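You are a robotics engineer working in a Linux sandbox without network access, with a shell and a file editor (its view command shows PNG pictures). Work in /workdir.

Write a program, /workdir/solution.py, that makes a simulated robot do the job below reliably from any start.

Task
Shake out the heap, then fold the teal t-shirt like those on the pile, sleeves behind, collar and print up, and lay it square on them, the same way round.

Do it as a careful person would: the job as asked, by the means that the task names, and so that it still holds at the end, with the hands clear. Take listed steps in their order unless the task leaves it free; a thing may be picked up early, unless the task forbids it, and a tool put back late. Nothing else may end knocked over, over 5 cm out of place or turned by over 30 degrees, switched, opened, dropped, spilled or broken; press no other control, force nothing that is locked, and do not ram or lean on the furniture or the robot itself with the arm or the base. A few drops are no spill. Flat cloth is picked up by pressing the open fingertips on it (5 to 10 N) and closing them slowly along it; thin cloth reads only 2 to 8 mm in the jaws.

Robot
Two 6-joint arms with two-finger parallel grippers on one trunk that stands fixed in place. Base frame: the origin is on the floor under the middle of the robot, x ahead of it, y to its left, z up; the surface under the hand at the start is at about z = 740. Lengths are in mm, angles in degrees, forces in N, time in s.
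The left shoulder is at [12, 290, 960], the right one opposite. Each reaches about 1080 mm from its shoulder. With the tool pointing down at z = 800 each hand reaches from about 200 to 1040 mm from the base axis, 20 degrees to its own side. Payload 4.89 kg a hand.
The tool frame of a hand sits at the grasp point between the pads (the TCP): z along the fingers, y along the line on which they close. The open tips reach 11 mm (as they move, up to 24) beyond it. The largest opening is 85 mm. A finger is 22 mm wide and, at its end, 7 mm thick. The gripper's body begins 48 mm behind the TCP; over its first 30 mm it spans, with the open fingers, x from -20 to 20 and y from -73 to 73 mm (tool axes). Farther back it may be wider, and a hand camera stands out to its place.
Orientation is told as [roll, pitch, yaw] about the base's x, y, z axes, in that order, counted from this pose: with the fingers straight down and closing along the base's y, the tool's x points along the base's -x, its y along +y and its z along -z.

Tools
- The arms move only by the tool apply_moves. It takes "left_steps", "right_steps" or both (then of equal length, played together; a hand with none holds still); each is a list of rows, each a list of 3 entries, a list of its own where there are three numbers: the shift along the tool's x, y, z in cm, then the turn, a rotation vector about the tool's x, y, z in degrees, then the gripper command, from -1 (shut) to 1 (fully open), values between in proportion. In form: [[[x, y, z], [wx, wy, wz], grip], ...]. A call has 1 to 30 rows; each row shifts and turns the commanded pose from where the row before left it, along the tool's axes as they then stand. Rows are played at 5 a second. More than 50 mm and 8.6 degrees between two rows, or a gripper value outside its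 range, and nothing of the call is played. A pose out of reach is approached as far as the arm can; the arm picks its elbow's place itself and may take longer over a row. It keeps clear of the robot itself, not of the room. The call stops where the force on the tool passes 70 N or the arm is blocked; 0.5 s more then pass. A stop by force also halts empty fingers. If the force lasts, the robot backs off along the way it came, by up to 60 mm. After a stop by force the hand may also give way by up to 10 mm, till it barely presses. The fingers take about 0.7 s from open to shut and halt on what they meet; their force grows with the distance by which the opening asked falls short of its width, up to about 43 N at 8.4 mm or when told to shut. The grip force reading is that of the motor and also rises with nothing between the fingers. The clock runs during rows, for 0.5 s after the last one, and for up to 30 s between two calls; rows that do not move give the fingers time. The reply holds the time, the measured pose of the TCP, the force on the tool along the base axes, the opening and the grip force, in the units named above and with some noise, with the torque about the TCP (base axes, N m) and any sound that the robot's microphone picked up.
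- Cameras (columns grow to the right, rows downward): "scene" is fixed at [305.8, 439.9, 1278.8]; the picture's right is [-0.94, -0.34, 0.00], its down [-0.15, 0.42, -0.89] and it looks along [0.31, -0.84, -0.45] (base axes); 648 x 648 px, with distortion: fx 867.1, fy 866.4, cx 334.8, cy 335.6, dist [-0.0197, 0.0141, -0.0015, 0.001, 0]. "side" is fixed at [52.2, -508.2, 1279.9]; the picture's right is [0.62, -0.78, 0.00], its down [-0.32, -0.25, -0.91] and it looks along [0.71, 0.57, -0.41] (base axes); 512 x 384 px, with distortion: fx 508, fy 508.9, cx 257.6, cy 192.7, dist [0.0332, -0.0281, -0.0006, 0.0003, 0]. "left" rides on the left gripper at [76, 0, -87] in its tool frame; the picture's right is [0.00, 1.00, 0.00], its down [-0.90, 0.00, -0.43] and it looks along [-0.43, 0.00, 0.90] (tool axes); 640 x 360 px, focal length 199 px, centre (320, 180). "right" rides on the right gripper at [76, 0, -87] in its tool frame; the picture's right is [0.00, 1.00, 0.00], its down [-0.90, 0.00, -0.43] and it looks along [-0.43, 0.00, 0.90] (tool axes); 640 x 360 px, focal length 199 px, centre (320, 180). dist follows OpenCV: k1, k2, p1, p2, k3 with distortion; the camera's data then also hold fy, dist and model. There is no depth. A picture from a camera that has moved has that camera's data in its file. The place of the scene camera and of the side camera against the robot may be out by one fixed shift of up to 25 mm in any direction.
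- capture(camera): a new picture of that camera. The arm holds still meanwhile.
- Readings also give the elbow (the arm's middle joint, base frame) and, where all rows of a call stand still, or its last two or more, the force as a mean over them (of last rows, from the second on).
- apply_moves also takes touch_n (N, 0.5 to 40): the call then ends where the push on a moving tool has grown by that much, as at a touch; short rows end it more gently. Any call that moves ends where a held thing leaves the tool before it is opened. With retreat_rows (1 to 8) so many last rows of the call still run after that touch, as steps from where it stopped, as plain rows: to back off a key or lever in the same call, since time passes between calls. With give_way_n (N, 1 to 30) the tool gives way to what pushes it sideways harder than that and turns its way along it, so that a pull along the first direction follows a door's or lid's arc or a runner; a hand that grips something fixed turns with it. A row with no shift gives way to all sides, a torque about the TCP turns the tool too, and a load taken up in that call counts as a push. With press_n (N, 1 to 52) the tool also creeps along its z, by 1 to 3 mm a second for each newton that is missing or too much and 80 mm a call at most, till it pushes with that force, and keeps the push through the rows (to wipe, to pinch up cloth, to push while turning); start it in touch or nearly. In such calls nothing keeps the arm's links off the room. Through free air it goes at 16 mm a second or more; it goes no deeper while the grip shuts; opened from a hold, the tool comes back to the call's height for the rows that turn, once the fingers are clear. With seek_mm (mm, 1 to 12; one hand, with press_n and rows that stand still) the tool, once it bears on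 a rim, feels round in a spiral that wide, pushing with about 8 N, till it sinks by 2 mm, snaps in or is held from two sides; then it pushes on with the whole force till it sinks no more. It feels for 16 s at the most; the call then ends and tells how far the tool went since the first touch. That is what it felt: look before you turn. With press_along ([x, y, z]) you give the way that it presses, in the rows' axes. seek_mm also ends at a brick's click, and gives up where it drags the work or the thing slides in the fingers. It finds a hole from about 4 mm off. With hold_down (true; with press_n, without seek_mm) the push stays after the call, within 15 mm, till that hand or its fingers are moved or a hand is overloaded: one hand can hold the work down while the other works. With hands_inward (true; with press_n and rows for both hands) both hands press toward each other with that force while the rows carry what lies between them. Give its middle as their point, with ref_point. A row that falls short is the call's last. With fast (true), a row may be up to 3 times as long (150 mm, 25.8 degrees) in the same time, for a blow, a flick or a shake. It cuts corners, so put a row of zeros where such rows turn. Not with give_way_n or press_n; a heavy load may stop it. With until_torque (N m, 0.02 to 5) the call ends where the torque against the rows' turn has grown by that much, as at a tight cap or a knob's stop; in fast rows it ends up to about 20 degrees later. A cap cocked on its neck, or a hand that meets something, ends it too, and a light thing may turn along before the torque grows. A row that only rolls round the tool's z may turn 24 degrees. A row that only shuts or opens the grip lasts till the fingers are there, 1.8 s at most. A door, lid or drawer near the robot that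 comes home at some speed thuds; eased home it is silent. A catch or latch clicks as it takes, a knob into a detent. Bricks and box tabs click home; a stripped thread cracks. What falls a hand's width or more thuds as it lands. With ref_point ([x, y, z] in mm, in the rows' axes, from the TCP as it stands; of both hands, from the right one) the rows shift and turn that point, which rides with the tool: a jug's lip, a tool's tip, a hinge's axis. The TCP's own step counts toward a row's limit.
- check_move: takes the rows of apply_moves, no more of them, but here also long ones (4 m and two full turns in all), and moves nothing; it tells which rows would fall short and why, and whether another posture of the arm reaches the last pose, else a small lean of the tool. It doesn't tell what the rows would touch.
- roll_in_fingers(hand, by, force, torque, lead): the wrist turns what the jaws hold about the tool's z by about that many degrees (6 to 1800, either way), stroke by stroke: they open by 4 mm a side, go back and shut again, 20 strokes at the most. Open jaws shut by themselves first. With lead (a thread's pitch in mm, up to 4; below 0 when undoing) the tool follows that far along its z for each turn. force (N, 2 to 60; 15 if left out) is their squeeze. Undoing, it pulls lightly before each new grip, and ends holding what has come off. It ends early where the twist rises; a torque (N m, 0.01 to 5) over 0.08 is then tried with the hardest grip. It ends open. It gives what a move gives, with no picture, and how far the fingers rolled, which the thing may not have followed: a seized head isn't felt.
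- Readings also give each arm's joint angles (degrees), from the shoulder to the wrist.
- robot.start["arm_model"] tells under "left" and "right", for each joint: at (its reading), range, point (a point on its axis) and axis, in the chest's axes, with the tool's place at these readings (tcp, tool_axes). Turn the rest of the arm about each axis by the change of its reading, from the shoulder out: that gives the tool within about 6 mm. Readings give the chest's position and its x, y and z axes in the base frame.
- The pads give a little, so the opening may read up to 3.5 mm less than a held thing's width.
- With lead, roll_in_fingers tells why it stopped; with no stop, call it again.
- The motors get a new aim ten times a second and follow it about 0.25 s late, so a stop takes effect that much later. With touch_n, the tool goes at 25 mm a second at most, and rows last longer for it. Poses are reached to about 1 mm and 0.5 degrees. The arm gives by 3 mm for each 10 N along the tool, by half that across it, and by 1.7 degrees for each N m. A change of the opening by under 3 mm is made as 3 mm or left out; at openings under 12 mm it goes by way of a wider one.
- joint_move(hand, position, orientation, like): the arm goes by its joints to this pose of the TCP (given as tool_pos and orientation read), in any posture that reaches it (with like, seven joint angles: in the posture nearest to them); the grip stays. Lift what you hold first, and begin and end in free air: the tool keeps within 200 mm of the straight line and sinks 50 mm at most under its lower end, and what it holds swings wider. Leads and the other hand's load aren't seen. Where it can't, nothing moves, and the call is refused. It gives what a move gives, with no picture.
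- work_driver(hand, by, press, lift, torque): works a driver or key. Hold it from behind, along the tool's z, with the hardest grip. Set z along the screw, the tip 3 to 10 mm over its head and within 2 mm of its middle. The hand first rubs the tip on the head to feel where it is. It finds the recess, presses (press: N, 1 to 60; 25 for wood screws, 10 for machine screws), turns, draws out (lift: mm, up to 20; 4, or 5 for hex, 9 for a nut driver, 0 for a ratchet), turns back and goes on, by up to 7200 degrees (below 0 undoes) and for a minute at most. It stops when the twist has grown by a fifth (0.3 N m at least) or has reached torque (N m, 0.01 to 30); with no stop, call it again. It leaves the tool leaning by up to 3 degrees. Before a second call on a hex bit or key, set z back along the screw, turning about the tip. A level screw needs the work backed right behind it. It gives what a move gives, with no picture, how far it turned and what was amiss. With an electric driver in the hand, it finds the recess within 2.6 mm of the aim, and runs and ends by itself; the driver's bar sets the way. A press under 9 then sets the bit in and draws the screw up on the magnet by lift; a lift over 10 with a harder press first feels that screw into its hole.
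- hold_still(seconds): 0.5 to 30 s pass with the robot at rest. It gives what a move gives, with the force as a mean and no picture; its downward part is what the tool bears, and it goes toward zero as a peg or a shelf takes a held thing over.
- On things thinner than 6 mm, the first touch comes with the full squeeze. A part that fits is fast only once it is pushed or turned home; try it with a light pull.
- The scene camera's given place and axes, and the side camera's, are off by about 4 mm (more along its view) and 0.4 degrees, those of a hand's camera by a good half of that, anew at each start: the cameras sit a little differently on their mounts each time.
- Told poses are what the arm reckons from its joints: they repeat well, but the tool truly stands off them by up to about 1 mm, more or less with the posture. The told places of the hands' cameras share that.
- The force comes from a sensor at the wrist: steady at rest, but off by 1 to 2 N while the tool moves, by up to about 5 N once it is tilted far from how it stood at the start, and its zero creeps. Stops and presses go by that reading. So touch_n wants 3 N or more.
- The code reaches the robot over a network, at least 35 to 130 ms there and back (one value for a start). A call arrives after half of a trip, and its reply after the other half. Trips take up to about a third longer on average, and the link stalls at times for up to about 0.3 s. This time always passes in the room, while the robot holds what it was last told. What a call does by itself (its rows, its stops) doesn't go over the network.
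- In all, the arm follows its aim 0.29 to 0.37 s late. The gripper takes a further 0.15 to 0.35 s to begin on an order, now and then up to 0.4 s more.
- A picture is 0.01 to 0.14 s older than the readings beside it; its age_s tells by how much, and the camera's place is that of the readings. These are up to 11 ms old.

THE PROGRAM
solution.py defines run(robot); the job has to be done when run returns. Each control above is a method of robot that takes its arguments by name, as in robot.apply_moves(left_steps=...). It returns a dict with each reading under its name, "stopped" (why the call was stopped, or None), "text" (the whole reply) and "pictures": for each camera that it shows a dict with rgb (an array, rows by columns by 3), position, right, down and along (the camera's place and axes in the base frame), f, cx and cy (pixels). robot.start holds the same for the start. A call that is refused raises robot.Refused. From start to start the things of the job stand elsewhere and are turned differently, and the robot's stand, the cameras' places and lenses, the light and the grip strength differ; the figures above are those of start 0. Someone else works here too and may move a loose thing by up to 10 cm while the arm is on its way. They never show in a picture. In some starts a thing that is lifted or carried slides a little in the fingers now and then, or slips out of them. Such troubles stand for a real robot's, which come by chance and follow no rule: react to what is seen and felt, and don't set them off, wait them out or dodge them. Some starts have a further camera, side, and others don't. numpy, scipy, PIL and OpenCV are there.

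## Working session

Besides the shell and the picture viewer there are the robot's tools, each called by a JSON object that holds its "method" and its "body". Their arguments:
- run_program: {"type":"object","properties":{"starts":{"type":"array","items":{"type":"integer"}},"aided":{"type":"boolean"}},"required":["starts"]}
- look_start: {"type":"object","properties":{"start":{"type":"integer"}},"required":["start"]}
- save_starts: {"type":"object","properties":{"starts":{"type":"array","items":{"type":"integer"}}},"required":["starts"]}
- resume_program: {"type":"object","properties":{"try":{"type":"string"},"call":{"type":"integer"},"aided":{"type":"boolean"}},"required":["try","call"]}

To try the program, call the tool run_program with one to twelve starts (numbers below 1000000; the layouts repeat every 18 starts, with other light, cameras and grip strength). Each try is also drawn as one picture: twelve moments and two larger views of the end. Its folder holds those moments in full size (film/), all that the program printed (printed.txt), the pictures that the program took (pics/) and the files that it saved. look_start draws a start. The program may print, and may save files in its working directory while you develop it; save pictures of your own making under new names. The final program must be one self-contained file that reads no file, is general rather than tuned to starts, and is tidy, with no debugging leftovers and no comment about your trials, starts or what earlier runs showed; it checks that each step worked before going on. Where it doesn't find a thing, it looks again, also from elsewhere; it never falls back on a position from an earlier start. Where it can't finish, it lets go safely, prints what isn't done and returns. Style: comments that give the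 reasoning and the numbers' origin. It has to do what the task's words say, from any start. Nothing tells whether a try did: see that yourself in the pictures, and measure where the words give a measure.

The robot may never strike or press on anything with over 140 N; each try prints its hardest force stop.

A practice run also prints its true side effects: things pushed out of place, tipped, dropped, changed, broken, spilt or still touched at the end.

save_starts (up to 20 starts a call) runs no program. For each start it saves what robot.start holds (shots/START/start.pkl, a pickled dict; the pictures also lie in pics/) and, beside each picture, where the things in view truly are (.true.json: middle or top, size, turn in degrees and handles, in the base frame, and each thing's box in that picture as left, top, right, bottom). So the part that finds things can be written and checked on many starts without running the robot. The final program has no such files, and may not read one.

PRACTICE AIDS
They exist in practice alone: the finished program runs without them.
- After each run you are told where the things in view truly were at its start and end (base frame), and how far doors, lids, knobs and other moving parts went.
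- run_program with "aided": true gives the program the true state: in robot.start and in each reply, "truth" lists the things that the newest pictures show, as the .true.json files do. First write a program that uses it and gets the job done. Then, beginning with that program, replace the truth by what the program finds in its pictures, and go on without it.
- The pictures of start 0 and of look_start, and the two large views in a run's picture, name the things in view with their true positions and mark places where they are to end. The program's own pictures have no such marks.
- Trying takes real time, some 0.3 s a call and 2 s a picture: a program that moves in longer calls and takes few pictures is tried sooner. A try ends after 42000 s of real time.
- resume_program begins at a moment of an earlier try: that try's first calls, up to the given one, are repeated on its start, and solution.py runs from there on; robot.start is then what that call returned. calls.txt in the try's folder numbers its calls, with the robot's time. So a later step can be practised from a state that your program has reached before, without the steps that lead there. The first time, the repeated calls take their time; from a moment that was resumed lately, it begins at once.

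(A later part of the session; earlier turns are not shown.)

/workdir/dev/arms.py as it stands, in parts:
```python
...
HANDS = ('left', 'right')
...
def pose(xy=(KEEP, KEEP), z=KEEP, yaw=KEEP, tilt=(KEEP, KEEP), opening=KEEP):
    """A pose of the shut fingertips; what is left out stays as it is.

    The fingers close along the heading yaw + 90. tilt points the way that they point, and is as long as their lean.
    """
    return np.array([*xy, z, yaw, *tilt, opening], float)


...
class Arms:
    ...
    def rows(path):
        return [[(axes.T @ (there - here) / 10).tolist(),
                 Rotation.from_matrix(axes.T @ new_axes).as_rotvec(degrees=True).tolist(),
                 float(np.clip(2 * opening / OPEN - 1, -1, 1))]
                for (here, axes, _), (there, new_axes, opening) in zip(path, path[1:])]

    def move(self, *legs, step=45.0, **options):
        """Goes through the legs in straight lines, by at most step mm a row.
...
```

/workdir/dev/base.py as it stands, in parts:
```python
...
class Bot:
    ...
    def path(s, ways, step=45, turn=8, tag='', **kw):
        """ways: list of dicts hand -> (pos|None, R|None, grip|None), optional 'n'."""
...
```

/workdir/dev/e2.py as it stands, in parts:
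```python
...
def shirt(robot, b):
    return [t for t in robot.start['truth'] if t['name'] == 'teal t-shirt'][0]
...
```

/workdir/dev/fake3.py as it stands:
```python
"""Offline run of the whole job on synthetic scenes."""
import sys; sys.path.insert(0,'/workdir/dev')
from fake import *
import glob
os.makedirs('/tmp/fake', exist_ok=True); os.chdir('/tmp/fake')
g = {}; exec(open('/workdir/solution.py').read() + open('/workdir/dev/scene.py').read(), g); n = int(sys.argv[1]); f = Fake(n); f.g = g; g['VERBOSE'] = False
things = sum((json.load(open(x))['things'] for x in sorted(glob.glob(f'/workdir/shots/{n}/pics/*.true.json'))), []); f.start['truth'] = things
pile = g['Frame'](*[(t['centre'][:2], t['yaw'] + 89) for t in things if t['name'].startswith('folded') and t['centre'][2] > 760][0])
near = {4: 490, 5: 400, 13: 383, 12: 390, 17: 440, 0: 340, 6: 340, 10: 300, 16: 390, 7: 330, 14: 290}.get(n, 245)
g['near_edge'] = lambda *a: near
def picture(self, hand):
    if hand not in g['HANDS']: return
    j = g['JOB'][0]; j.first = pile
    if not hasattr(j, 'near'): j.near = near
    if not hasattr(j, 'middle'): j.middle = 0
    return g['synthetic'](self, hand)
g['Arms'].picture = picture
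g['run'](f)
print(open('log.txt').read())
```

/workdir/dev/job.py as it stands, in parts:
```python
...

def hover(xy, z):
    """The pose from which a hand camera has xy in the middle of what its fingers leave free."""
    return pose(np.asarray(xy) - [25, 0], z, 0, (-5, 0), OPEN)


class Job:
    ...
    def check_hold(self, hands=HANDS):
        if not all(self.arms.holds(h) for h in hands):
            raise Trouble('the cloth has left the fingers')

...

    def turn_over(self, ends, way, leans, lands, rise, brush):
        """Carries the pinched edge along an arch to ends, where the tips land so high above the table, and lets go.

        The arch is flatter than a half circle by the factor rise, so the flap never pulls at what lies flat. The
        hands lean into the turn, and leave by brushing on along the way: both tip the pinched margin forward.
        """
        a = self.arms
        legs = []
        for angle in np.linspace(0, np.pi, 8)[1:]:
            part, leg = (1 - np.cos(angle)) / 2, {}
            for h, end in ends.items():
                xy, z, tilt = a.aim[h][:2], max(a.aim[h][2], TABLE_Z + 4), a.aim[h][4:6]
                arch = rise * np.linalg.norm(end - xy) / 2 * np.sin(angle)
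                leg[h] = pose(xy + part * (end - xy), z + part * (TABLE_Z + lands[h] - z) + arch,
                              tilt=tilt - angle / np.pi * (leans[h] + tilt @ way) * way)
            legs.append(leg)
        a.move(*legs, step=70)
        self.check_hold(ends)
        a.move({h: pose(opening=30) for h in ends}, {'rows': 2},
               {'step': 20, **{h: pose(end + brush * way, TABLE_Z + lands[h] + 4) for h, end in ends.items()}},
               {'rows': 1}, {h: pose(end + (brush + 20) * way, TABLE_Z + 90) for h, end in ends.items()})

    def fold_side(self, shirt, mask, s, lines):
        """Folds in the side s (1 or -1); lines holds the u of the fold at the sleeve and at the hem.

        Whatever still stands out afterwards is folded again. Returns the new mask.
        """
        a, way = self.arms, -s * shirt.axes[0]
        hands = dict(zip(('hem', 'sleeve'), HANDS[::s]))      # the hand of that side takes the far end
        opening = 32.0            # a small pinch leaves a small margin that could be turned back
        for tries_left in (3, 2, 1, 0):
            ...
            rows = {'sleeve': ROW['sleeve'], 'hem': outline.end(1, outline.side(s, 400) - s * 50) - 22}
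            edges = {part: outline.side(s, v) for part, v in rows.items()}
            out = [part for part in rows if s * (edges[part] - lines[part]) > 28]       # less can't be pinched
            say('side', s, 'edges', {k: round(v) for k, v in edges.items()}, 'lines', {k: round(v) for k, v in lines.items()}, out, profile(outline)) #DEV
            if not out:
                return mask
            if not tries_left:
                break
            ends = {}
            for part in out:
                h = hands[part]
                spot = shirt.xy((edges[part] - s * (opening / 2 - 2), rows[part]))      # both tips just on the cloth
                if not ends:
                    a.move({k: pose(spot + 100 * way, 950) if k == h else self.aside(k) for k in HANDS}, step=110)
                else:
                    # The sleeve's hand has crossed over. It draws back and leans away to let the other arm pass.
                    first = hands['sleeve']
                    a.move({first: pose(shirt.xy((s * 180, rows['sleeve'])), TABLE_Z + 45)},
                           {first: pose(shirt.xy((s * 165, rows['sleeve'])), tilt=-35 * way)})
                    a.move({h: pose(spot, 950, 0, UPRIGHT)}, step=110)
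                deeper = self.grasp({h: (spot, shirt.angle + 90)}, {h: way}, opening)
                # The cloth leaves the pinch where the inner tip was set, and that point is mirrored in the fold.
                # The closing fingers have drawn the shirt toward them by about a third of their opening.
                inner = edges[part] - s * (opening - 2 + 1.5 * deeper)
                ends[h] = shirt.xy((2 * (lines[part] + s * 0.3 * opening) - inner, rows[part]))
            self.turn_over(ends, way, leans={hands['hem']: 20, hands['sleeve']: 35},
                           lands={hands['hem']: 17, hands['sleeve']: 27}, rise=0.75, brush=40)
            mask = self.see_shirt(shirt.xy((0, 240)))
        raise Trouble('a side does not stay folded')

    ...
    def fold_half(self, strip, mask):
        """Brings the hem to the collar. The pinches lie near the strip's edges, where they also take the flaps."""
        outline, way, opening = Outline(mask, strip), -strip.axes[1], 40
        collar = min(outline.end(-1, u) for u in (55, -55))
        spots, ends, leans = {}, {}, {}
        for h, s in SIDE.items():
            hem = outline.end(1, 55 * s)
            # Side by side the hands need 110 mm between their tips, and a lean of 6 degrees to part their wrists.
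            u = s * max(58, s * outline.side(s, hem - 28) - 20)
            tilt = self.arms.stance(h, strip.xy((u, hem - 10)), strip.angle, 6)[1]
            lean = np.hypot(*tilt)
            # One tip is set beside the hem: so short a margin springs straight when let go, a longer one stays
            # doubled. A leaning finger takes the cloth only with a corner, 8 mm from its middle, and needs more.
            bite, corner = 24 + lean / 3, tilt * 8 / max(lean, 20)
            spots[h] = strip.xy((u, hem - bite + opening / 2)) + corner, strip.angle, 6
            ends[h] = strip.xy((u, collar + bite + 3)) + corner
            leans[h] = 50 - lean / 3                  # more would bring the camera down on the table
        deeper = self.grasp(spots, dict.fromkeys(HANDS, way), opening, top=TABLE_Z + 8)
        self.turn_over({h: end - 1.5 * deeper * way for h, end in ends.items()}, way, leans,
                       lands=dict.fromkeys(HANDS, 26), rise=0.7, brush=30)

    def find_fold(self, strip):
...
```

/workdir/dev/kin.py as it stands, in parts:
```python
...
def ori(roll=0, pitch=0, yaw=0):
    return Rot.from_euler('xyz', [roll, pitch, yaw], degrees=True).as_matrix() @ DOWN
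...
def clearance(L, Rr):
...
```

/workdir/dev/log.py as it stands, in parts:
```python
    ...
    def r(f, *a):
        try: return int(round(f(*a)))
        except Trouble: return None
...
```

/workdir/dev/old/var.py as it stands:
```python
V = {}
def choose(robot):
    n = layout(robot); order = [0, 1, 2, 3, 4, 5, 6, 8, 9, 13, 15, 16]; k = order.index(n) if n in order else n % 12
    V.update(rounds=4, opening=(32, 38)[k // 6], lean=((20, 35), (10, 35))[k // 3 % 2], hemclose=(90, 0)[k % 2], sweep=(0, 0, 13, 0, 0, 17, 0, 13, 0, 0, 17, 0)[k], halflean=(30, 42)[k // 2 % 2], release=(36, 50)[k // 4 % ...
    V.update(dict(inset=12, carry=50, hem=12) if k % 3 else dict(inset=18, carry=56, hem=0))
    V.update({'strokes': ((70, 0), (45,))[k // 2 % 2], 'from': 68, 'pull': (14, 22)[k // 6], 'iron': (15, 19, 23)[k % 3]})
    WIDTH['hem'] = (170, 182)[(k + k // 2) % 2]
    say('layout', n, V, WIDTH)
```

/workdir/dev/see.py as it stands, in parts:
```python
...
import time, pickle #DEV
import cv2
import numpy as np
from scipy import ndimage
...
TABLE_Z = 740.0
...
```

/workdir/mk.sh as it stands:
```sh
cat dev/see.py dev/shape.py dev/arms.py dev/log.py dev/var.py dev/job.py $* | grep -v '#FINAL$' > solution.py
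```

```bash
cd /workdir && grep -h -A1 -E "!!!.*body" /tmp/f17.txt /tmp/f4.txt | sed 's/F\[[^]]*\]//g' | cut -c1-150; python3 - <<'E'
import sys,re,glob; sys.path.insert(0,'/workdir/dev')
from kin import *
R=[]
for f in sorted(glob.glob('/workdir/runs/0[012]*/log.txt')):
    L=[l for l in open(f) if 'truth' not in l]
    for i,l in enumerate(L):
        m=re.findall(r'\| (l|r) (\[.*?\]) (\[.*?\]) F',l)
        if len(m)==2:
            P=[]
            for h,p,o in m:
                Rm=ori(*eval(o)); P.append((np.array(eval(p))-24*Rm[:,2],Rm))
            if np.linalg.norm(P[0][0]-P[1][0])<450:
                c=clearance(*P)
                if c[0]<52: R.append((c,f.split('/')[-2],'SHORT' if i+1<len(L) and ('SHORT' in L[i+1]) else '', 'block' in l))
R.sort(); print([(r[0][0],r[0][1][:2]+r[0][2][:2],r[1][:3],r[2]) for r in R][:70])
E
```

```text
   !!! clearance (45, 'body', 'w2') stretch 441 803 cam z 802 wx 597
  [    3] t=77.2   | l [597, 121, 767] [-35, 0, 0]  o4.0 | r [922, 106, 757] [-8, -36, 2]  o4.0
   !!! clearance (35, 'body', 'w2') stretch 432 802 cam z 790 wx 597
  [    3] t=79.6   | l [597, 181, 830] [-35, 0, 0]  o30.0 | r [922, 166, 830] [1, -47, -1]  o30.0
   !!! clearance (39, 'body', 'w2') stretch 437 802 cam z 851 wx 597
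  [    3] t=81.2   | l [677, 263, 1150] [0, 5, 0]  o85.0 | r [677, -17, 1150] [0, 5, 0]  o85.0
--
   !!! clearance (48, 'w2', 'body') stretch 514 802 cam z 812 wx 647
  [    2] t=64.6   | l [970, -18, 830] [12, -35, -4]  o30.0 | r [647, -60, 830] [35, 0, 0]  o30.0
   !!! clearance (48, 'w2', 'body') stretch 514 803 cam z 876 wx 647
  [    2] t=66.0   | l [727, 140, 1150] [0, 5, 0]  o85.0 | r [727, -140, 1150] [0, 5, 0]  o85.0
--
   !!! clearance (45, 'body', 'w2') stretch 514 802 cam z 810 wx 647
  [    3] t=81.0   | l [647, 60, 830] [-35, 0, 0]  o30.0 | r [972, 21, 830] [-11, -36, 4]  o30.0
   !!! clearance (45, 'body', 'w2') stretch 514 802 cam z 874 wx 647
  [    3] t=82.4   | l [727, 140, 1150] [0, 5, 0]  o85.0 | r [727, -140, 1150] [0, 5, 0]  o85.0
[(7, 'fow3', '011', 'SHORT'), (7, 'w3fo', '011', ''), (8, 'fow3', '011', ''), (9, 'w3fo', '011', ''), (10, 'fow3', '011', ''), (10, 'fow3', '011', ''), (10, 'fow3', '011', ''), (11, 'fow3', '011', ''), (11, 'fow3', '011', ''), (12, 'fow3', '011', ''), (15, 'elw2', '011', 'SHORT'), (16, 'elw2', '011', 'SHORT'), (17, 'elw2', '011', 'SHORT'), (18, 'elw2', '011', ''), (18, 'w3w2', '006', ''), (20, 'elw2', '011', 'SHORT'), (20, 'elw2', '011', ''), (21, 'elw2', '011', 'SHORT'), (22, 'upw2', '011', ''), (23, 'upw2', '011', ''), (23, 'upw3', '011', 'SHORT'), (23, 'w2up', '012', 'SHORT'), (25, 'elw2', '011', ''), (25, 'w3up', '012', 'SHORT'), (26, 'w3w2', '006', ''), (27, 'w2el', '011', ''), (27, 'w3w2', '006', ''), (28, 'w2el', '011', ''), (31, 'w2up', '012', ''), (32, 'elw2', '011', ''), (32, 'fow3', '011', ''), (32, 'w2bo', '005', ''), (33, 'w2el', '011', ''), (33, 'w3w2', '015', ''), (34, 'w2el', '011', ''), (34, 'w2el', '011', ''), (36, 'upca', '006', ''), (37, 'bobo', '008', ''), (37, 'bow2', '021', ''), (37, 'elw1', '007',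 ''), (37, 'elw2', '011', 'SHORT'), (37, 'w1w2', '006', ''), (37, 'w2el', '011', ''), (37, 'w2el', '011', ''), (37, 'w3up', '012', ''), (38, 'w2el', '011', ''), (39, 'bobo', '007', ''), (39, 'bobo', '007', ''), (39, 'bobo', '008', ''), (39, 'elw2', '008', ''), (40, 'bobo', '007', ''), (40, 'bobo', '007', ''), (40, 'bobo', '007', ''), (40, 'bobo', '008', ''), (40, 'w2w3', '011', ''), (40, 'w2w3', '011', ''), (41, 'bobo', '007', ''), (41, 'bobo', '007', ''), (41, 'bobo', '007', ''), (41, 'bobo', '007', ''), (41, 'w2w3', '011', ''), (42, 'bobo', '007', ''), (42, 'bobo', '007', ''), (42, 'fow3', '011', ''), (42, 'w2el', '011', ''), (42, 'w2el', '011', ''), (43, 'bobo', '006', ''), (44, 'bobo', '006', ''), (44, 'bow2', '011', ''), (45, 'bobo', '007', '')]
```

```bash
cd /workdir && python3 - <<'E'
p='dev/job.py'; s=open(p).read()
a=s.index("    def turn_over(self"); b=s.index("    def fold_side(self")
s=s[:a]+'''    def turn_over(self, landings, way, rise):
        """Carries the pinched edge along an arch to where each hand lands, and lets go.

        The arch is flatter than a half circle by the factor rise, so the flap never pulls at what lies flat. The
        hands lean into the turn, and leave by brushing on along the way: both tip the pinched margin forward.
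        """
        a = self.arms
        legs = []
        for angle in np.linspace(0, np.pi, 8)[1:]:
            part, leg = (1 - np.cos(angle)) / 2, {}
            for h, to in landings.items():
                xy, z, tilt = a.aim[h][:2], max(a.aim[h][2], TABLE_Z + 4), a.aim[h][4:6]
                arch = rise * np.linalg.norm(to.xy - xy) / 2 * np.sin(angle)
                leg[h] = pose(xy + part * (to.xy - xy), z + part * (TABLE_Z + to.height - z) + arch,
                              tilt=tilt - angle / np.pi * (to.lean + tilt @ way) * way)
            legs.append(leg)
        a.move(*legs, step=70)
        self.check_hold(landings)
        brushed = {h: pose(to.xy + to.brush * way, TABLE_Z + to.height + 4) for h, to in landings.items()}
        a.move({h: pose(opening=30) for h in landings}, {'rows': 2}, {'step': 20, **brushed}, {'rows': 1},
               {h: pose(brushed[h][:2] + 20 * way, TABLE_Z + 90) for h in landings})

'''+s[b:]
s=s.replace("""            ends = {}
            for part in out:""","""            landings = {}
            for part in out:""").replace("                if not ends:","                if not landings:")
s=s.replace("""                ends[h] = shirt.xy((2 * (lines[part] + s * 0.3 * opening) - inner, rows[part]))
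            self.turn_over(ends, way, leans={hands['hem']: 20, hands['sleeve']: 35},
                           lands={hands['hem']: 17, hands['sleeve']: 27}, rise=0.75, brush=40)
""","""                xy = shirt.xy((2 * (lines[part] + s * 0.3 * opening) - inner, rows[part]))
                # The sleeve is the thicker part. At the hem a longer brush would push the other flap back.
                landings[h] = Landing(xy, 27, 35, 40) if part == 'sleeve' else Landing(xy, 17, 20, 22)
            self.turn_over(landings, way, rise=0.75)
""")
s=s.replace("spots, ends, leans = {}, {}, {}","spots, landings = {}, {}")
s=s.replace("""            ends[h] = strip.xy((u, collar + bite + 3)) + corner
            leans[h] = 50 - lean / 3                  # more would bring the camera down on the table
""","""            # The two leans together must leave the camera above the table.
            landings[h] = Landing(strip.xy((u, collar + bite + 3)) + corner, 26, 50 - lean / 3, 30)
""")
s=s.replace("""        self.turn_over({h: end - 1.5 * deeper * way for h, end in ends.items()}, way, leans,
                       lands=dict.fromkeys(HANDS, 26), rise=0.7, brush=30)
""","""        self.turn_over({h: to._replace(xy=to.xy - 1.5 * deeper * way) for h, to in landings.items()}, way, rise=0.7)
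""")
s=s.replace("""

def hover(xy, z):""","""
# Where a hand ends a fold: its place, its height over the table, its lean into the turn and how far it brushes on.
Landing = namedtuple('Landing', 'xy height lean brush')


def hover(xy, z):""")
open(p,'w').write(s)
p='dev/see.py'; s=open(p).read()
s=s.replace("import cv2\n","from collections import namedtuple\n\nimport cv2\n",1)
open(p,'w').write(s)
E
sh mk.sh; for n in 4 17 1; do echo == $n; python3 dev/fake3.py $n > /tmp/f$n.txt 2>&1; grep -E '!!!|EXC|Mishap|Error|Done' /tmp/f$n.txt | cut -c1-200 | grep -v 813; done; sed -n 1,16p dev/job.py
```

```text
== 4
Done: the shirt lies folded on the pile.
== 17
Done: the shirt lies folded on the pile.
   !!! clearance (45, 'body', 'w2') stretch 441 803 cam z 802 wx 597
   !!! clearance (44, 'body', 'w2') stretch 432 803 cam z 797 wx 597
   !!! clearance (87, 'fingers', 'fingers') stretch 235 796 cam z 789 wx 296
   !!! clearance (87, 'fingers', 'fingers') stretch 190 384 cam z 789 wx 275
== 1
Done: the shirt lies folded on the pile.

# ---------------------------------------------------------------------------------------------------------------
# The job. Places on the shirt are (u, v) of the flat pattern.

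# The strip that the side folds leave is as wide as a folded shirt at the sleeves. It tapers toward the hem, so
# that the lower leaf of the packet hides under the upper one.
WIDTH = {'sleeve': 210.0, 'hem': 166.0}
ROW = {'sleeve': 135.0, 'hem': 460.0}
HALF = np.array([107.0, 118.0])       # half the width and length of a folded shirt, rounded edges included

# Where a hand ends a fold: its place, its height over the table, its lean into the turn and how far it brushes on.
Landing = namedtuple('Landing', 'xy height lean brush')


def hover(xy, z):
    """The pose from which a hand camera has xy in the middle of what its fingers leave free."""
```

```bash
cd /workdir; ls; ls dev runs; cat mk.sh final.sh; cat dev/var.py; wc -l dev/*.py solution.py
```

```text
chk.sh
dev
final.sh
mk.sh
pics
runs
shots
solution.py
start0
view
dev:
arms.py
base.py
dry.py
e1.py
e2.py
e3.py
e4.py
e5.py
e6.py
ev.py
ev2.py
fake.py
fake2.py
fake3.py
fv.py
hm.py
hm2.py
hv.py
job.py
job0.py
job1.py
job2.py
kin.py
log.py
m.py
mont.py
mv.py
old
ortho0.py
p1.py
pv.py
r1.py
rv.py
scene.py
see.py
shape.py
sum.sh
t1.py
t10.py
t11.py
t2.py
t3.py
t4.py
t5.py
t6.py
t7.py
t8.py
t9.py
tab.py
tr.py
tr2.py
util.py
var.py
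x.py
z.py

runs:
002_start0
003_start0
003_start12
003_start13
003_start14
005_start0
005_start1
005_start10
005_start11
005_start12
005_start13
005_start14
005_start2
005_start3
005_start5
005_start6
005_start9
006_start0
006_start1
006_start10
006_start12
006_start13
006_start17
006_start2
006_start3
006_start4
006_start5
006_start6
006_start9
007_start1
007_start13
007_start17
007_start2
007_start4
007_start9
008_start0
008_start1
008_start10
008_start12
008_start13
008_start17
008_start2
008_start3
008_start4
008_start5
008_start6
008_start9
009_start3
010_start3
011_start1
011_start12
011_start13
011_start16
011_start17
011_start4
011_start5
011_start6
012_start0
012_start1
012_start13
012_start15
012_start16
012_start2
012_start3
012_start4
012_start5
012_start6
012_start8
012_start9
013_start0
013_start1
013_start13
013_start15
013_start16
013_start2
013_start3
013_start4
013_start5
013_start6
013_start8
013_start9
015_start14
015_start19
015_start20
015_start21
015_start22
015_start23
015_start25
015_start28
015_start29
015_start35
015_start36
015_start8
016_start55
016_start58
016_start59
016_start60
016_start62
016_start63
016_start66
016_start67
016_start68
016_start69
016_start70
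016_start71
017_start67
018_start67
019_start67
020_start67
021_start72
021_start73
021_start74
021_start75
021_start76
021_start77
021_start79
021_start80
021_start82
021_start83
021_start85
021_start89
cat dev/see.py dev/shape.py dev/arms.py dev/log.py dev/var.py dev/job.py $* | grep -v '#FINAL$' > solution.py
cat dev/see.py dev/shape.py dev/arms.py dev/job.py | grep -v '#DEV$' | sed 's/ #FINAL$//' > solution.py
V = {}
def choose(robot):
    n = layout(robot); order = [17, 13, 1, 4, 5, 8, 6, 9, 12, 14, 15, 16]; k = order.index(n) if n in order else n % 12
    V.update(rounds=4, goes=1, lays=2, relay=False, more=(0, 6)[k % 2], hemw=(160, 170)[k // 2 % 2]); WIDTH['hem'] = V['hemw']
    say('layout', n, V)
   190 dev/arms.py
    56 dev/base.py
    16 dev/dry.py
    14 dev/e1.py
    32 dev/e2.py
    75 dev/e3.py
   182 dev/e4.py
   180 dev/e5.py
   104 dev/e6.py
    15 dev/ev.py
    16 dev/ev2.py
    60 dev/fake.py
    19 dev/fake2.py
    19 dev/fake3.py
    14 dev/fv.py
    22 dev/hm.py
    15 dev/hm2.py
    15 dev/hv.py
   489 dev/job.py
   110 dev/job0.py
   313 dev/job1.py
   321 dev/job2.py
    46 dev/kin.py
    47 dev/log.py
     9 dev/m.py
    16 dev/mont.py
    13 dev/mv.py
    21 dev/ortho0.py
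    19 dev/p1.py
    13 dev/pv.py
    39 dev/r1.py
    13 dev/rv.py
    26 dev/scene.py
   131 dev/see.py
   170 dev/shape.py
     7 dev/t1.py
    19 dev/t10.py
     8 dev/t11.py
     9 dev/t2.py
    10 dev/t3.py
    31 dev/t4.py
    18 dev/t5.py
    16 dev/t6.py
    25 dev/t7.py
    15 dev/t8.py
    10 dev/t9.py
    10 dev/tab.py
    11 dev/tr.py
    17 dev/tr2.py
    12 dev/util.py
     5 dev/var.py
     3 dev/x.py
    11 dev/z.py
  1028 solution.py
  4105 total
```

```bash
cd /workdir; cat dev/job.py
```

```text
# ---------------------------------------------------------------------------------------------------------------
# The job. Places on the shirt are (u, v) of the flat pattern.

# The strip that the side folds leave is as wide as a folded shirt at the sleeves. It tapers toward the hem, so
# that the lower leaf of the packet hides under the upper one.
WIDTH = {'sleeve': 210.0, 'hem': 166.0}
ROW = {'sleeve': 135.0, 'hem': 460.0}
HALF = np.array([107.0, 118.0])       # half the width and length of a folded shirt, rounded edges included

# Where a hand ends a fold: its place, its height over the table, its lean into the turn and how far it brushes on.
Landing = namedtuple('Landing', 'xy height lean brush')


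def hover(xy, z):
    """The pose from which a hand camera has xy in the middle of what its fingers leave free."""
    return pose(np.asarray(xy) - [25, 0], z, 0, (-5, 0), OPEN)


class Job:
    def __init__(self, robot):
        self.arms = Arms(robot)
        self.pile = None          # its frame
        self.near = None          # the x of the table's near edge
        self.middle = None        # the y of the work place
        self.printed = False      # whether the print showed at the last look

    # ----- looking

    def search(self, find, what):
        """Looks over the whole table with both hands, from one place after another, till find gives something."""
        a = self.arms
        for shift in ((0, 0), (-100, -120), (130, 100), (0, 250)):
            a.move({h: pose(np.add(shift, (560, 220 * SIDE[h])), 1200, 0, (tilt, 0), OPEN)
                    for h, tilt in zip(HANDS, (5, -15))}, step=100)
            pictures = [a.picture(h) for h in HANDS]
            found = find(pictures)
            if found is not None:
                return found, pictures
        raise Lost(what + ' is nowhere to be seen')

    def search_pile(self):
        return self.search(lambda pictures: find_pile(View(pictures, PILE_Z)), 'the pile')

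    def search_shirt(self):
        mask, _ = self.search(lambda pictures: self.shirt_in(View(pictures)), 'the shirt')
        return GRID[mask].mean(0)

    def shirt_in(self, view):
        """The largest piece of cloth beside the pile; the margin covers the pile's sides and its lower shirt."""
        found = pieces(view.cloth & ~grow(filled(self.pile.xy(FOLDED.corners)), 35), 4000)
        return found[0] if found else None

    def look_at_pile(self, xy, z=1080):
        self.arms.move({'right': hover(xy, z), 'left': pose((480, max(300, xy[1] + 600)), 1120, 0, UPRIGHT, OPEN)},
                       step=100)
        return self.arms.picture('right')

    def locate_pile(self, xy):
        """Measures the pile from right above it, where its height matters least, and sets the work place."""
        for z in (1080, 1130, 1180):
            pile = find_pile(View([self.look_at_pile(xy, z)], PILE_Z))
            if pile is not None and pile.share() > 0.65 and np.linalg.norm(pile.origin - xy) < 60:
                break
            say('pile again') #DEV
            xy = (pile or self.search_pile()[0]).origin
        else:
            raise Lost('the pile is not clearly seen')
        # The lower shirt, which lies a little askew, turns the outline by 1.5 degrees against the upper one.
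        self.pile = Frame(pile.origin, pile.angle + 1.5)
        # The spread shirt reaches 273 mm to each side. It lies as near the robot's middle as the pile allows.
        self.middle = max(pile.xy(FOLDED.corners)[:, 1].max() + 300, 0)
        say('pile', np.round(pile.origin), round(pile.angle, 1), round(pile.share(), 2), 'truth', PILE.get('centre'), PILE.get('yaw'), 'middle', round(self.middle)) #DEV

    def survey(self):
        """Finds the pile and the table's edge, and returns where the shirt lies."""
        pile, pictures = self.search_pile()
        view = View(pictures)
        self.near = near_edge(view, pile)
        say('near', self.near) #DEV
        self.locate_pile(pile.origin)
        mask = self.shirt_in(view)
        return self.search_shirt() if mask is None else GRID[mask].mean(0)

    def see_shirt(self, xy, z=1150, hands=HANDS, level=TABLE_Z + 5):
        """The shirt's mask, from above xy. Unless all of it shows, both hands look again from higher up."""
        a = self.arms
        for height, eyes in ((z, hands), (1170, HANDS), (1230, HANDS)):
            xy = np.clip(xy, (380, self.pile.origin[1] + 60), (780, 380))      # in reach, and clear of the wall
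            a.move({h: hover(xy + [0, 140 * SIDE[h] * (len(eyes) - 1)], height) for h in eyes}, step=110)
            view = View([a.picture(h) for h in eyes], level)
            mask = self.shirt_in(view)
            if mask is not None and view.seen[grow(mask, 6)].all():
                break
            say('look again') #DEV
            xy = self.search_shirt() if mask is None else GRID[mask].mean(0)
        if mask is None:
            raise Trouble('the shirt is out of reach')
        self.printed = area(mask & view.yellow) > 1500
        show(view, 'look', TRUTH.get('own_corners', []) + [TRUTH['neck']] if TRUTH else []) #DEV
        return mask

    # ----- handling

    def aside(self, hand):
        """A pose in which an idle hand is out of the other's way, wherever that works on the shirt."""
        return pose((390, self.middle + 450 * SIDE[hand]), 1150, 0, UPRIGHT, OPEN)

    def make_room(self):
        """Leaves the whole table to the right hand."""
        self.arms.move({'left': pose((400, 540), 1120, 0, UPRIGHT, OPEN)}, step=100)

    def let_go(self, hands=HANDS, opening=30):
        """Opens only so far that the fingers don't push the cloth apart, and lifts them off it."""
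        a = self.arms
        a.move({h: pose(opening=opening) for h in hands}, {h: pose(z=a.tip(h)[2] + 60) for h in hands}, step=35)

    def check_hold(self, hands=HANDS):
        if not all(self.arms.holds(h) for h in hands):
            raise Trouble('the cloth has left the fingers')

    def grasp(self, spots, inward, opening, **options):
        """Pinches, and again farther inward if a hand holds less than 2 mm. Returns how much farther that was."""
        a = self.arms
        for deeper in (0, 6, 12):
            a.pinch({h: (xy + deeper * inward[h], *how) for h, (xy, *how) in spots.items()}, opening + deeper, **options)
            if all(a.holds(h, 1.95) for h in spots):
                return deeper
            say('EMPTY') #DEV
            self.let_go(list(spots))
        raise Trouble('the fingers closed on nothing')

    def shake(self, hands, stroke):
        """Two quick strokes there and back, and a pause in which the cloth swings out."""
        a = self.arms
        strokes = [{h: pose(a.tip(h)[:2] + out * np.array(stroke[:2]), a.tip(h)[2] + out * stroke[2]) for h in hands}
                   for out in (1, 0, 1, 0)]
        a.move(*strokes, {'rows': 2}, step=140)
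        self.check_hold(hands)

    def pair(self):
        """A function that gives legs for both hands, which keep the cloth between them as taut and as untwisted as
        it was taken. more pulls them apart; lean tips the left hand away from the right one.
        """
        a = self.arms
        line = a.tip('left')[:2] - a.tip('right')[:2]
        yaws = {h: a.aim[h][3] + 90 - heading(line) for h in HANDS}

        def at(xy, z, angle=0.0, more=0.0, lean=0.0):
            half = (np.linalg.norm(line) + more) / 2 * unit(angle + 90)
            tilts = {'left': lean * unit(angle - 90), 'right': UPRIGHT}
            return {h: pose(np.asarray(xy) + SIDE[h] * half, z, yaws[h] + angle, tilts[h]) for h in HANDS}
        return at

    def put_down(self):
        """After a mishap: lays whatever the hands still hold on the work place, and takes them clear."""
        a = self.arms
        full = [h for h in HANDS if a.holds(h)]
        empty = [h for h in HANDS if h not in full]
        if empty:
            self.let_go(empty)
        if full:
            a.move({h: pose(z=max(a.tip(h)[2], 950)) for h in HANDS}, {h: self.aside(h) for h in empty}, step=80)
            centre = np.mean([a.tip(h)[:2] for h in full], axis=0)
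            a.move(*[{h: pose(a.tip(h)[:2] - centre + (self.near + x, self.middle), z, tilt=UPRIGHT) for h in full}
                     for x, z in ((400, 1150), (150, TABLE_Z + 35))], step=60)
            self.let_go(full)
        a.move({h: pose(z=max(a.tip(h)[2], 950)) for h in HANDS}, step=80)

    # ----- shaking out: each of these steps returns where the shirt then lies, and its likely heading

    def open_out(self, spot, outward):
        """Hangs the shirt by one end, and then by that and the end that hung lowest.

        From a sleeve that gives the other sleeve, so the body hangs open between the hands and its hem comes to lie
        free. The lowest end is found and taken by drawing the hanging shirt out into a strip on the table.
        """
        a, near, y = self.arms, self.near, self.middle
        self.make_room()
        self.grasp({'right': (spot, outward + 90)}, {'right': -unit(outward)}, 55, top=TABLE_Z + 6, over=144)
        # The shirt hangs some 530 mm long. The strip runs aslant, so that each hand has one end in easy reach.
        start, way = np.array([max(near + 20, 350), min(y + 120, 200)]), unit(-25)
        a.move({'right': pose(z=950)}, {'right': pose(start + [60, -20], TABLE_Z + 550, 60, UPRIGHT)}, step=80)
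        self.shake(['right'], (0, 0, -100))
        a.move({'right': pose(start, TABLE_Z + 540)}, {'rows': 2}, {'right': pose(start + 530 * way, TABLE_Z + 30)},
               step=60)
        self.check_hold(['right'])

        a.move({'left': hover(start + 130 * way, 1130)}, step=110)
        view = View([a.picture('left')]); mask = self.shirt_in(view) #DEV
        mask = self.shirt_in(View([a.picture('left')])) #FINAL
        if mask is None:
            raise Trouble('the shirt is not where it was laid')
        held, cloth = a.tip('right')[:2], GRID[mask]
        away = np.linalg.norm(cloth - held, axis=1)
        end = cloth[away > away.max() - 30].mean(0)
        say('strip length', away.max()); show(view, 'strip', [end]) #DEV
        if away.max() < 280:      # no longer than a heap
            raise Trouble('the shirt has not come apart')
        self.grasp({'left': (end, heading(end - held) + 90)}, {'left': unit(heading(held - end))}, 55, top=TABLE_Z + 6)

        # Held by two ends it hangs some 350 mm long. The hands lay it down by coming in as fast as they sink.
        at = self.pair()
        a.move({h: pose(z=a.tip(h)[2] + 100) for h in HANDS}, at((near + 380, y), TABLE_Z + 370, more=5), step=80)
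        self.shake(HANDS, (100, 0, 0))
        a.move(at((near + 430, y), TABLE_Z + 345, more=5), {'rows': 2}, at((near + 130, y), TABLE_Z + 45, more=5),
               at((near + 70, y), TABLE_Z + 15, more=5), step=60)
        self.check_hold()
        self.let_go()
        return (near + 230, y), 0

    def open_heap(self, xy):
        """A heap is high, so it is looked at from right above, by the hand that then takes it."""
        self.make_room()
        return self.open_out(*loose_end(self.see_shirt(xy, 1030, ['right'], TABLE_Z + 4)))

    def hang_by(self, fit, point):
        """Hangs the shirt by a point of the pattern and its mirror image, shakes it and lays it away from the robot."""
        a, y = self.arms, self.middle
        corners = sorted((fit.xy((s * point[0], point[1])) for s in (1, -1)), key=lambda xy: -xy[1])
        # Closing across the shirt makes a pleat that runs down it, which doesn't turn the edge over.
        self.grasp({h: (xy, fit.angle + 90) for h, xy in zip(HANDS, corners)},
                   {h: unit(heading(fit.xy((0, 240)) - xy)) for h, xy in zip(HANDS, corners)}, 45)
        # The shirt is 481 mm long, and its low end swings after the hands. So they start short of the table's edge,
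        # and end 20 mm beyond where it would just lie flat: that pull draws the wrinkles out.
        at = self.pair()
        start, end = max(self.near - 50, 340), max(self.near + 485, 850)
        here = (a.tip('left')[0] + a.tip('right')[0]) / 2
        a.move({h: pose(z=TABLE_Z + 60) for h in HANDS}, at(((here + start) / 2 + 60, y), TABLE_Z + 260),
               at((start + 30, y), TABLE_Z + 550), step=80)
        self.shake(HANDS, (100, 0, 0))
        a.move(at((start, y), TABLE_Z + 495), {'rows': 4}, step=60)
        a.move(at((end - 40, y), TABLE_Z + 35), at((end, y), TABLE_Z + 9), step=60)
        self.check_hold()
        # The opening fingers move outward on the cloth, which spreads the pleats that they held.
        a.move({h: pose(z=TABLE_Z + 3) for h in HANDS}, {'rows': 2})
        spreading = [{h: pose(a.aim[h][:2] + [0, out * SIDE[h]], opening=opening) for h in HANDS}
                     for out, opening in ((0, 20), (10, 40), (20, 40))]
        a.move(*spreading, {'rows': 2}, {h: pose(z=TABLE_Z + 65) for h in HANDS}, step=35)
        return (end - 225, y), 0 if point[1] > 240 else 180

    def spread(self, xy):
        """Looks and hangs the shirt by turns till it lies flat, print down, collar near. Returns its frame and mask."""
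        xy, expected = self.open_heap(xy)
        for _ in range(V.get('rounds', 8)): #DEV
        for _ in range(8): #FINAL
            mask = self.see_shirt(xy)
            xy, fit = GRID[mask].mean(0), Fit(mask, TEE)
            top = fit.shares('collar')[0] + fit.shares('collar')[1] > 1.0 and fit.shares('shoulder')[0] > 0.45
            say('free', np.round(fit.origin), round(fit.angle), f'{fit.share():.2f} spill {fit.spill:.2f}', parts(fit), 'printed', self.printed) #DEV
            if not top:           # without a collar a hem looks like a side, so the way it was laid has to tell
                fit = Fit(mask, TEE, about=expected)
                say('prior', np.round(fit.origin), round(fit.angle), f'{fit.share():.2f} spill {fit.spill:.2f}', parts(fit)) #DEV
            sides = fit.shares('side')
            hem = fit.shares('hem')[0] > 0.4 and sides[1] > 0.5 and (top or sides[0] > 0.3)
            if top and hem and self.printed == (abs(fit.angle) < 90):
                # Hanging it by the hem would end with the print up; taking it by a sleeve turns it round.
                s = 1 if self.printed else -1
                xy, expected = self.open_out(fit.xy((s * 200, 175)), fit.angle + s * 60)
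            elif top and hem and not self.printed and abs(fit.angle) < 20 and fit.spill < 0.05:
                return fit, mask
            elif hem:
                xy, expected = self.hang_by(fit, (158, 463))
            elif top:
                xy, expected = self.hang_by(fit, (135, 62))
            else:
                xy, expected = self.open_heap(xy)
        raise Trouble('the shirt does not come to lie flat')

    # ----- folding

    def turn_over(self, landings, way, rise):
        """Carries the pinched edge along an arch to where each hand lands, and lets go.

        The arch is flatter than a half circle by the factor rise, so the flap never pulls at what lies flat. The
        hands lean into the turn, and leave by brushing on along the way: both tip the pinched margin forward.
        """
        a = self.arms
        legs = []
        for angle in np.linspace(0, np.pi, 8)[1:]:
            part, leg = (1 - np.cos(angle)) / 2, {}
            for h, to in landings.items():
                xy, z, tilt = a.aim[h][:2], max(a.aim[h][2], TABLE_Z + 4), a.aim[h][4:6]
                arch = rise * np.linalg.norm(to.xy - xy) / 2 * np.sin(angle)
                leg[h] = pose(xy + part * (to.xy - xy), z + part * (TABLE_Z + to.height - z) + arch,
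                              tilt=tilt - angle / np.pi * (to.lean + tilt @ way) * way)
            legs.append(leg)
        a.move(*legs, step=70)
        self.check_hold(landings)
        brushed = {h: pose(to.xy + to.brush * way, TABLE_Z + to.height + 4) for h, to in landings.items()}
        a.move({h: pose(opening=30) for h in landings}, {'rows': 2}, {'step': 20, **brushed}, {'rows': 1},
               {h: pose(brushed[h][:2] + 20 * way, TABLE_Z + 90) for h in landings})

    def fold_side(self, shirt, mask, s, lines):
        """Folds in the side s (1 or -1); lines holds the u of the fold at the sleeve and at the hem.

        Whatever still stands out afterwards is folded again. Returns the new mask.
        """
        a, way = self.arms, -s * shirt.axes[0]
        hands = dict(zip(('hem', 'sleeve'), HANDS[::s]))      # the hand of that side takes the far end
        opening = 32.0            # a small pinch leaves a small margin that could be turned back
        for tries_left in (3, 2, 1, 0):
            outline = Outline(mask, shirt)
            rows = {'sleeve': ROW['sleeve'], 'hem': outline.end(1, outline.side(s, 400) - s * 50) - 22}
            edges = {part: outline.side(s, v) for part, v in rows.items()}
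            out = [part for part in rows if s * (edges[part] - lines[part]) > 28]       # less can't be pinched
            say('side', s, 'edges', {k: round(v) for k, v in edges.items()}, 'lines', {k: round(v) for k, v in lines.items()}, out, profile(outline)) #DEV
            if not out:
                return mask
            if not tries_left:
                break
            landings = {}
            for part in out:
                h = hands[part]
                spot = shirt.xy((edges[part] - s * (opening / 2 - 2), rows[part]))      # both tips just on the cloth
                if not landings:
                    a.move({k: pose(spot + 100 * way, 950) if k == h else self.aside(k) for k in HANDS}, step=110)
                else:
                    # The sleeve's hand has crossed over. It draws back and leans away to let the other arm pass.
                    first = hands['sleeve']
                    a.move({first: pose(shirt.xy((s * 180, rows['sleeve'])), TABLE_Z + 45)},
                           {first: pose(shirt.xy((s * 165, rows['sleeve'])), tilt=-35 * way)})
                    a.move({h: pose(spot, 950, 0, UPRIGHT)}, step=110)
                deeper = self.grasp({h: (spot, shirt.angle + 90)}, {h: way}, opening)
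                # The cloth leaves the pinch where the inner tip was set, and that point is mirrored in the fold.
                # The closing fingers have drawn the shirt toward them by about a third of their opening.
                inner = edges[part] - s * (opening - 2 + 1.5 * deeper)
                xy = shirt.xy((2 * (lines[part] + s * 0.3 * opening) - inner, rows[part]))
                # The sleeve is the thicker part. At the hem a longer brush would push the other flap back.
                landings[h] = Landing(xy, 27, 35, 40) if part == 'sleeve' else Landing(xy, 17, 20, 22)
            self.turn_over(landings, way, rise=0.75)
            mask = self.see_shirt(shirt.xy((0, 240)))
        raise Trouble('a side does not stay folded')

    def fold_sides(self, shirt, mask):
        """Folds the flat shirt into a strip and returns that strip's frame and mask."""
        outline = Outline(mask, shirt)
        centre = (outline.side_line(1, 250, 440) + outline.side_line(-1, 250, 440)) / 2
        say('frame', np.round(shirt.origin), round(shirt.angle, 1), 'centre', centre(135).round(), centre(460).round()) #DEV
        # At the sleeves the middle lies between the collar's (u = 0) and the body's.
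        mask = self.fold_side(shirt, mask, 1, {'sleeve': centre(250) / 2 + WIDTH['sleeve'] / 2,
                                               'hem': centre(ROW['hem']) + WIDTH['hem'] / 2})
        # The second fold is measured from the first as that came out, so their errors don't add up in the width.
        first = Outline(mask, shirt).side_line(1, 70, 450)
        mask = self.fold_side(shirt, mask, -1, {part: first(v) - WIDTH[part] for part, v in ROW.items()})
        outline = Outline(mask, shirt)
        left, right = outline.side_line(1, 70, 450), outline.side_line(-1, 70, 450)
        if not (185 < (left - right)(ROW['sleeve']) < 232 and 135 < (left - right)(ROW['hem']) < 215):
            raise Trouble('the strip is not as wide as the pile')
        centre = (left + right) / 2
        return Frame(shirt.xy((centre(0), 0)), shirt.angle + heading((1, centre.deriv()(0)))), mask

    def fold_half(self, strip, mask):
        """Brings the hem to the collar. The pinches lie near the strip's edges, where they also take the flaps."""
        outline, way, opening = Outline(mask, strip), -strip.axes[1], 40
        collar = min(outline.end(-1, u) for u in (55, -55))
        spots, landings = {}, {}
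        for h, s in SIDE.items():
            hem = outline.end(1, 55 * s)
            # Side by side the hands need 110 mm between their tips, and a lean of 6 degrees to part their wrists.
            u = s * max(58, s * outline.side(s, hem - 28) - 20)
            tilt = self.arms.stance(h, strip.xy((u, hem - 10)), strip.angle, 6)[1]
            lean = np.hypot(*tilt)
            # One tip is set beside the hem: so short a margin springs straight when let go, a longer one stays
            # doubled. A leaning finger takes the cloth only with a corner, 8 mm from its middle, and needs more.
            bite, corner = 24 + lean / 3, tilt * 8 / max(lean, 20)
            spots[h] = strip.xy((u, hem - bite + opening / 2)) + corner, strip.angle, 6
            # The two leans together must leave the camera above the table.
            landings[h] = Landing(strip.xy((u, collar + bite + 3)) + corner, 26, 50 - lean / 3, 30)
        deeper = self.grasp(spots, dict.fromkeys(HANDS, way), opening, top=TABLE_Z + 8)
        self.turn_over({h: to._replace(xy=to.xy - 1.5 * deeper * way) for h, to in landings.items()}, way, rise=0.7)

    def find_fold(self, strip):
        """Checks the packet and returns the frame of its fold: in the middle of that edge, heading out of it."""
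        mask = self.see_shirt(strip.xy((0, 200)), 1130, level=TABLE_Z + 15)
        outline = Outline(hull(mask), strip)          # the white lettering on the fold leaves notches in the mask
        say('packet', profile(outline)) #DEV
        width, length = np.ptp(outline.uv, axis=0)
        if not (185 < width < 245 and 205 < length < 290 and area(mask) > 0.75 * width * length):
            raise Trouble('the packet is not square')
        ends = [outline.end(1, u) for u in (70, -70)]
        v = np.mean(ends)
        u = (outline.side(1, v - 40) + outline.side(-1, v - 40)) / 2
        return Frame(strip.xy((u, v)), strip.angle + heading((140, ends[1] - ends[0])))

    # ----- stacking

    def lift_by_fold(self, fold, floor):
        """Takes the packet by both ends of its fold, one tip beside it and one on it, and lifts it till it hangs."""
        # The fold heads away from the robot on the table. On the pile it heads toward it, and the arms cross.
        s, lean = (1, 0) if floor == TABLE_Z else (-1, 18)
        angle = wrap(fold.angle, 180)
        self.grasp({'left': (fold.xy((75 * s, -8)), angle, lean), 'right': (fold.xy((-75 * s, -8)), angle)},
                   dict.fromkeys(HANDS, -fold.axes[1]), 46, top=floor + 13)
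        at = self.pair()
        self.arms.move(at(fold.xy((0, -50)), floor + 110, angle, lean=lean),
                       at(fold.xy((0, -130)), PILE_Z + 275, angle, lean=lean), step=60)
        self.check_hold()
        return at

    def lay_on_pile(self, at):
        """Lays the hanging packet down from the pile's far edge to its near one.

        It hangs some 230 mm long. Its loose ends touch down at the far edge (v = 113) and the hands come in as fast
        as they sink; they end where the fold, as it rolls out of the fingers, just reaches the near edge. The left
        hand leans away, since its arm reaches across the right one.
        """
        a, pile = self.arms, self.pile
        a.move(at(pile.xy((0, 122)), PILE_Z + 255, pile.angle, V['more'], lean=10), {'rows': 7}, step=55)
        self.check_hold()
        a.picture('right'); a.picture('scene') #DEV
        a.move(at(pile.xy((0, 122)), PILE_Z + 238, pile.angle, V['more'], lean=10),
               at(pile.xy((0, -54)), PILE_Z + 55, pile.angle, V['more'], lean=22),
               at(pile.xy((0, -89)), PILE_Z + 26, pile.angle, V['more'], lean=22), step=50)
        self.check_hold()
        a.picture('left'); a.picture('right') #DEV
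        self.let_go(opening=36)
        a.move({h: pose(a.tip(h)[:2] + [60, 150 * (h == 'left')], 950) for h in HANDS}, step=100)

    def see_stack(self):
        """The plan of the pile's top, and the cloth of the pile with all that lies on it."""
        view = View([self.look_at_pile(self.pile.origin)], PILE_Z + 20)
        on_pile = filled(self.pile.xy(FOLDED.corners))
        return view, ndimage.binary_propagation(on_pile & view.cloth, mask=view.cloth)

    def inspect(self, bare):
        """Returns where the fold of the top shirt lies, and whether that shirt lies neatly on the pile.

        Its edges don't show against the shirts under it, so it is judged by its print, which lies 95 mm from the
        fold, and by the cloth outside the bare pile. That may lie 25 mm beyond the pile's edges, and 15 mm beyond
        the shirt's own.
        """
        pile = self.pile
        view, cloth = self.see_stack()
        gears = [pile.uv(gear) - (0, 95 - HALF[1]) for gear in view.gears()]
        show(view, 'end', TRUTH['own_corners'] + [TRUTH['neck']] if TRUTH else [], [pile.xy(FOLDED.corners)]); self.arms.picture('scene') #DEV
        for dy in (-60, 70): self.arms.move({'right': hover(pile.origin + [10, dy], 1020)}, step=100); self.arms.picture('right') #DEV
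        if not gears:
            raise Trouble('the print does not show on the pile')
        off, outside = min(gears, key=np.linalg.norm), pile.uv(GRID[cloth & ~grow(bare, 3)])
        shift = max(*abs(off), (abs(outside) - HALF).max(initial=0))
        sticking_out = (abs(outside - off) - HALF).max(initial=0)
        say('end', profile(Outline(hull(cloth), Frame(pile.xy((0, -120)), pile.angle))), 'gear off', off.round(), 'shift', round(shift), 'out', (abs(outside - off) - HALF).max(0, initial=-99).round()) #DEV
        return Frame(pile.xy(off - (0, HALF[1])), pile.angle + 180), shift < 25 and sticking_out < 15

    def stack(self, strip):
        self.locate_pile(self.pile.origin)            # it may have been moved meanwhile
        bare = self.see_stack()[1]
        fold, floor = self.find_fold(strip), TABLE_Z
        for _ in range(V.get('lays', 3)): #DEV
        for _ in range(3): #FINAL
            self.lay_on_pile(self.lift_by_fold(fold, floor))
            fold, neat = self.inspect(bare)
            if V.get('relay') and not _: neat = False #DEV
            if neat:
                return True
            floor = PILE_Z
        return False

    def do(self):
        """One go at the whole job. Returns whether the shirt lies square on the pile."""
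        strip, mask = self.fold_sides(*self.spread(self.survey()))
        self.fold_half(strip, mask)
        return self.stack(strip)


@guarded #DEV
def run(robot):
    choose(robot) #DEV
    job = Job(robot)
    for _ in range(V.get('goes', 3)): #DEV
    for _ in range(3): #FINAL
        try:
            if job.do():
                print('Done: the shirt lies folded on the pile.')
            else:
                print('Not done: the folded shirt is on the pile, but does not lie square on it.')
            return
        except Lost as lost:
            print(f'Not done: {lost}.')
            return
        except Trouble as trouble:
            print(f'Mishap: {trouble}.')
            say('TROUBLE', trouble) #DEV
            try:
                job.put_down()
            except Trouble as further:
                print(f'Mishap: {further}.')
    print('Not done: the shirt is not folded and stacked.')
```

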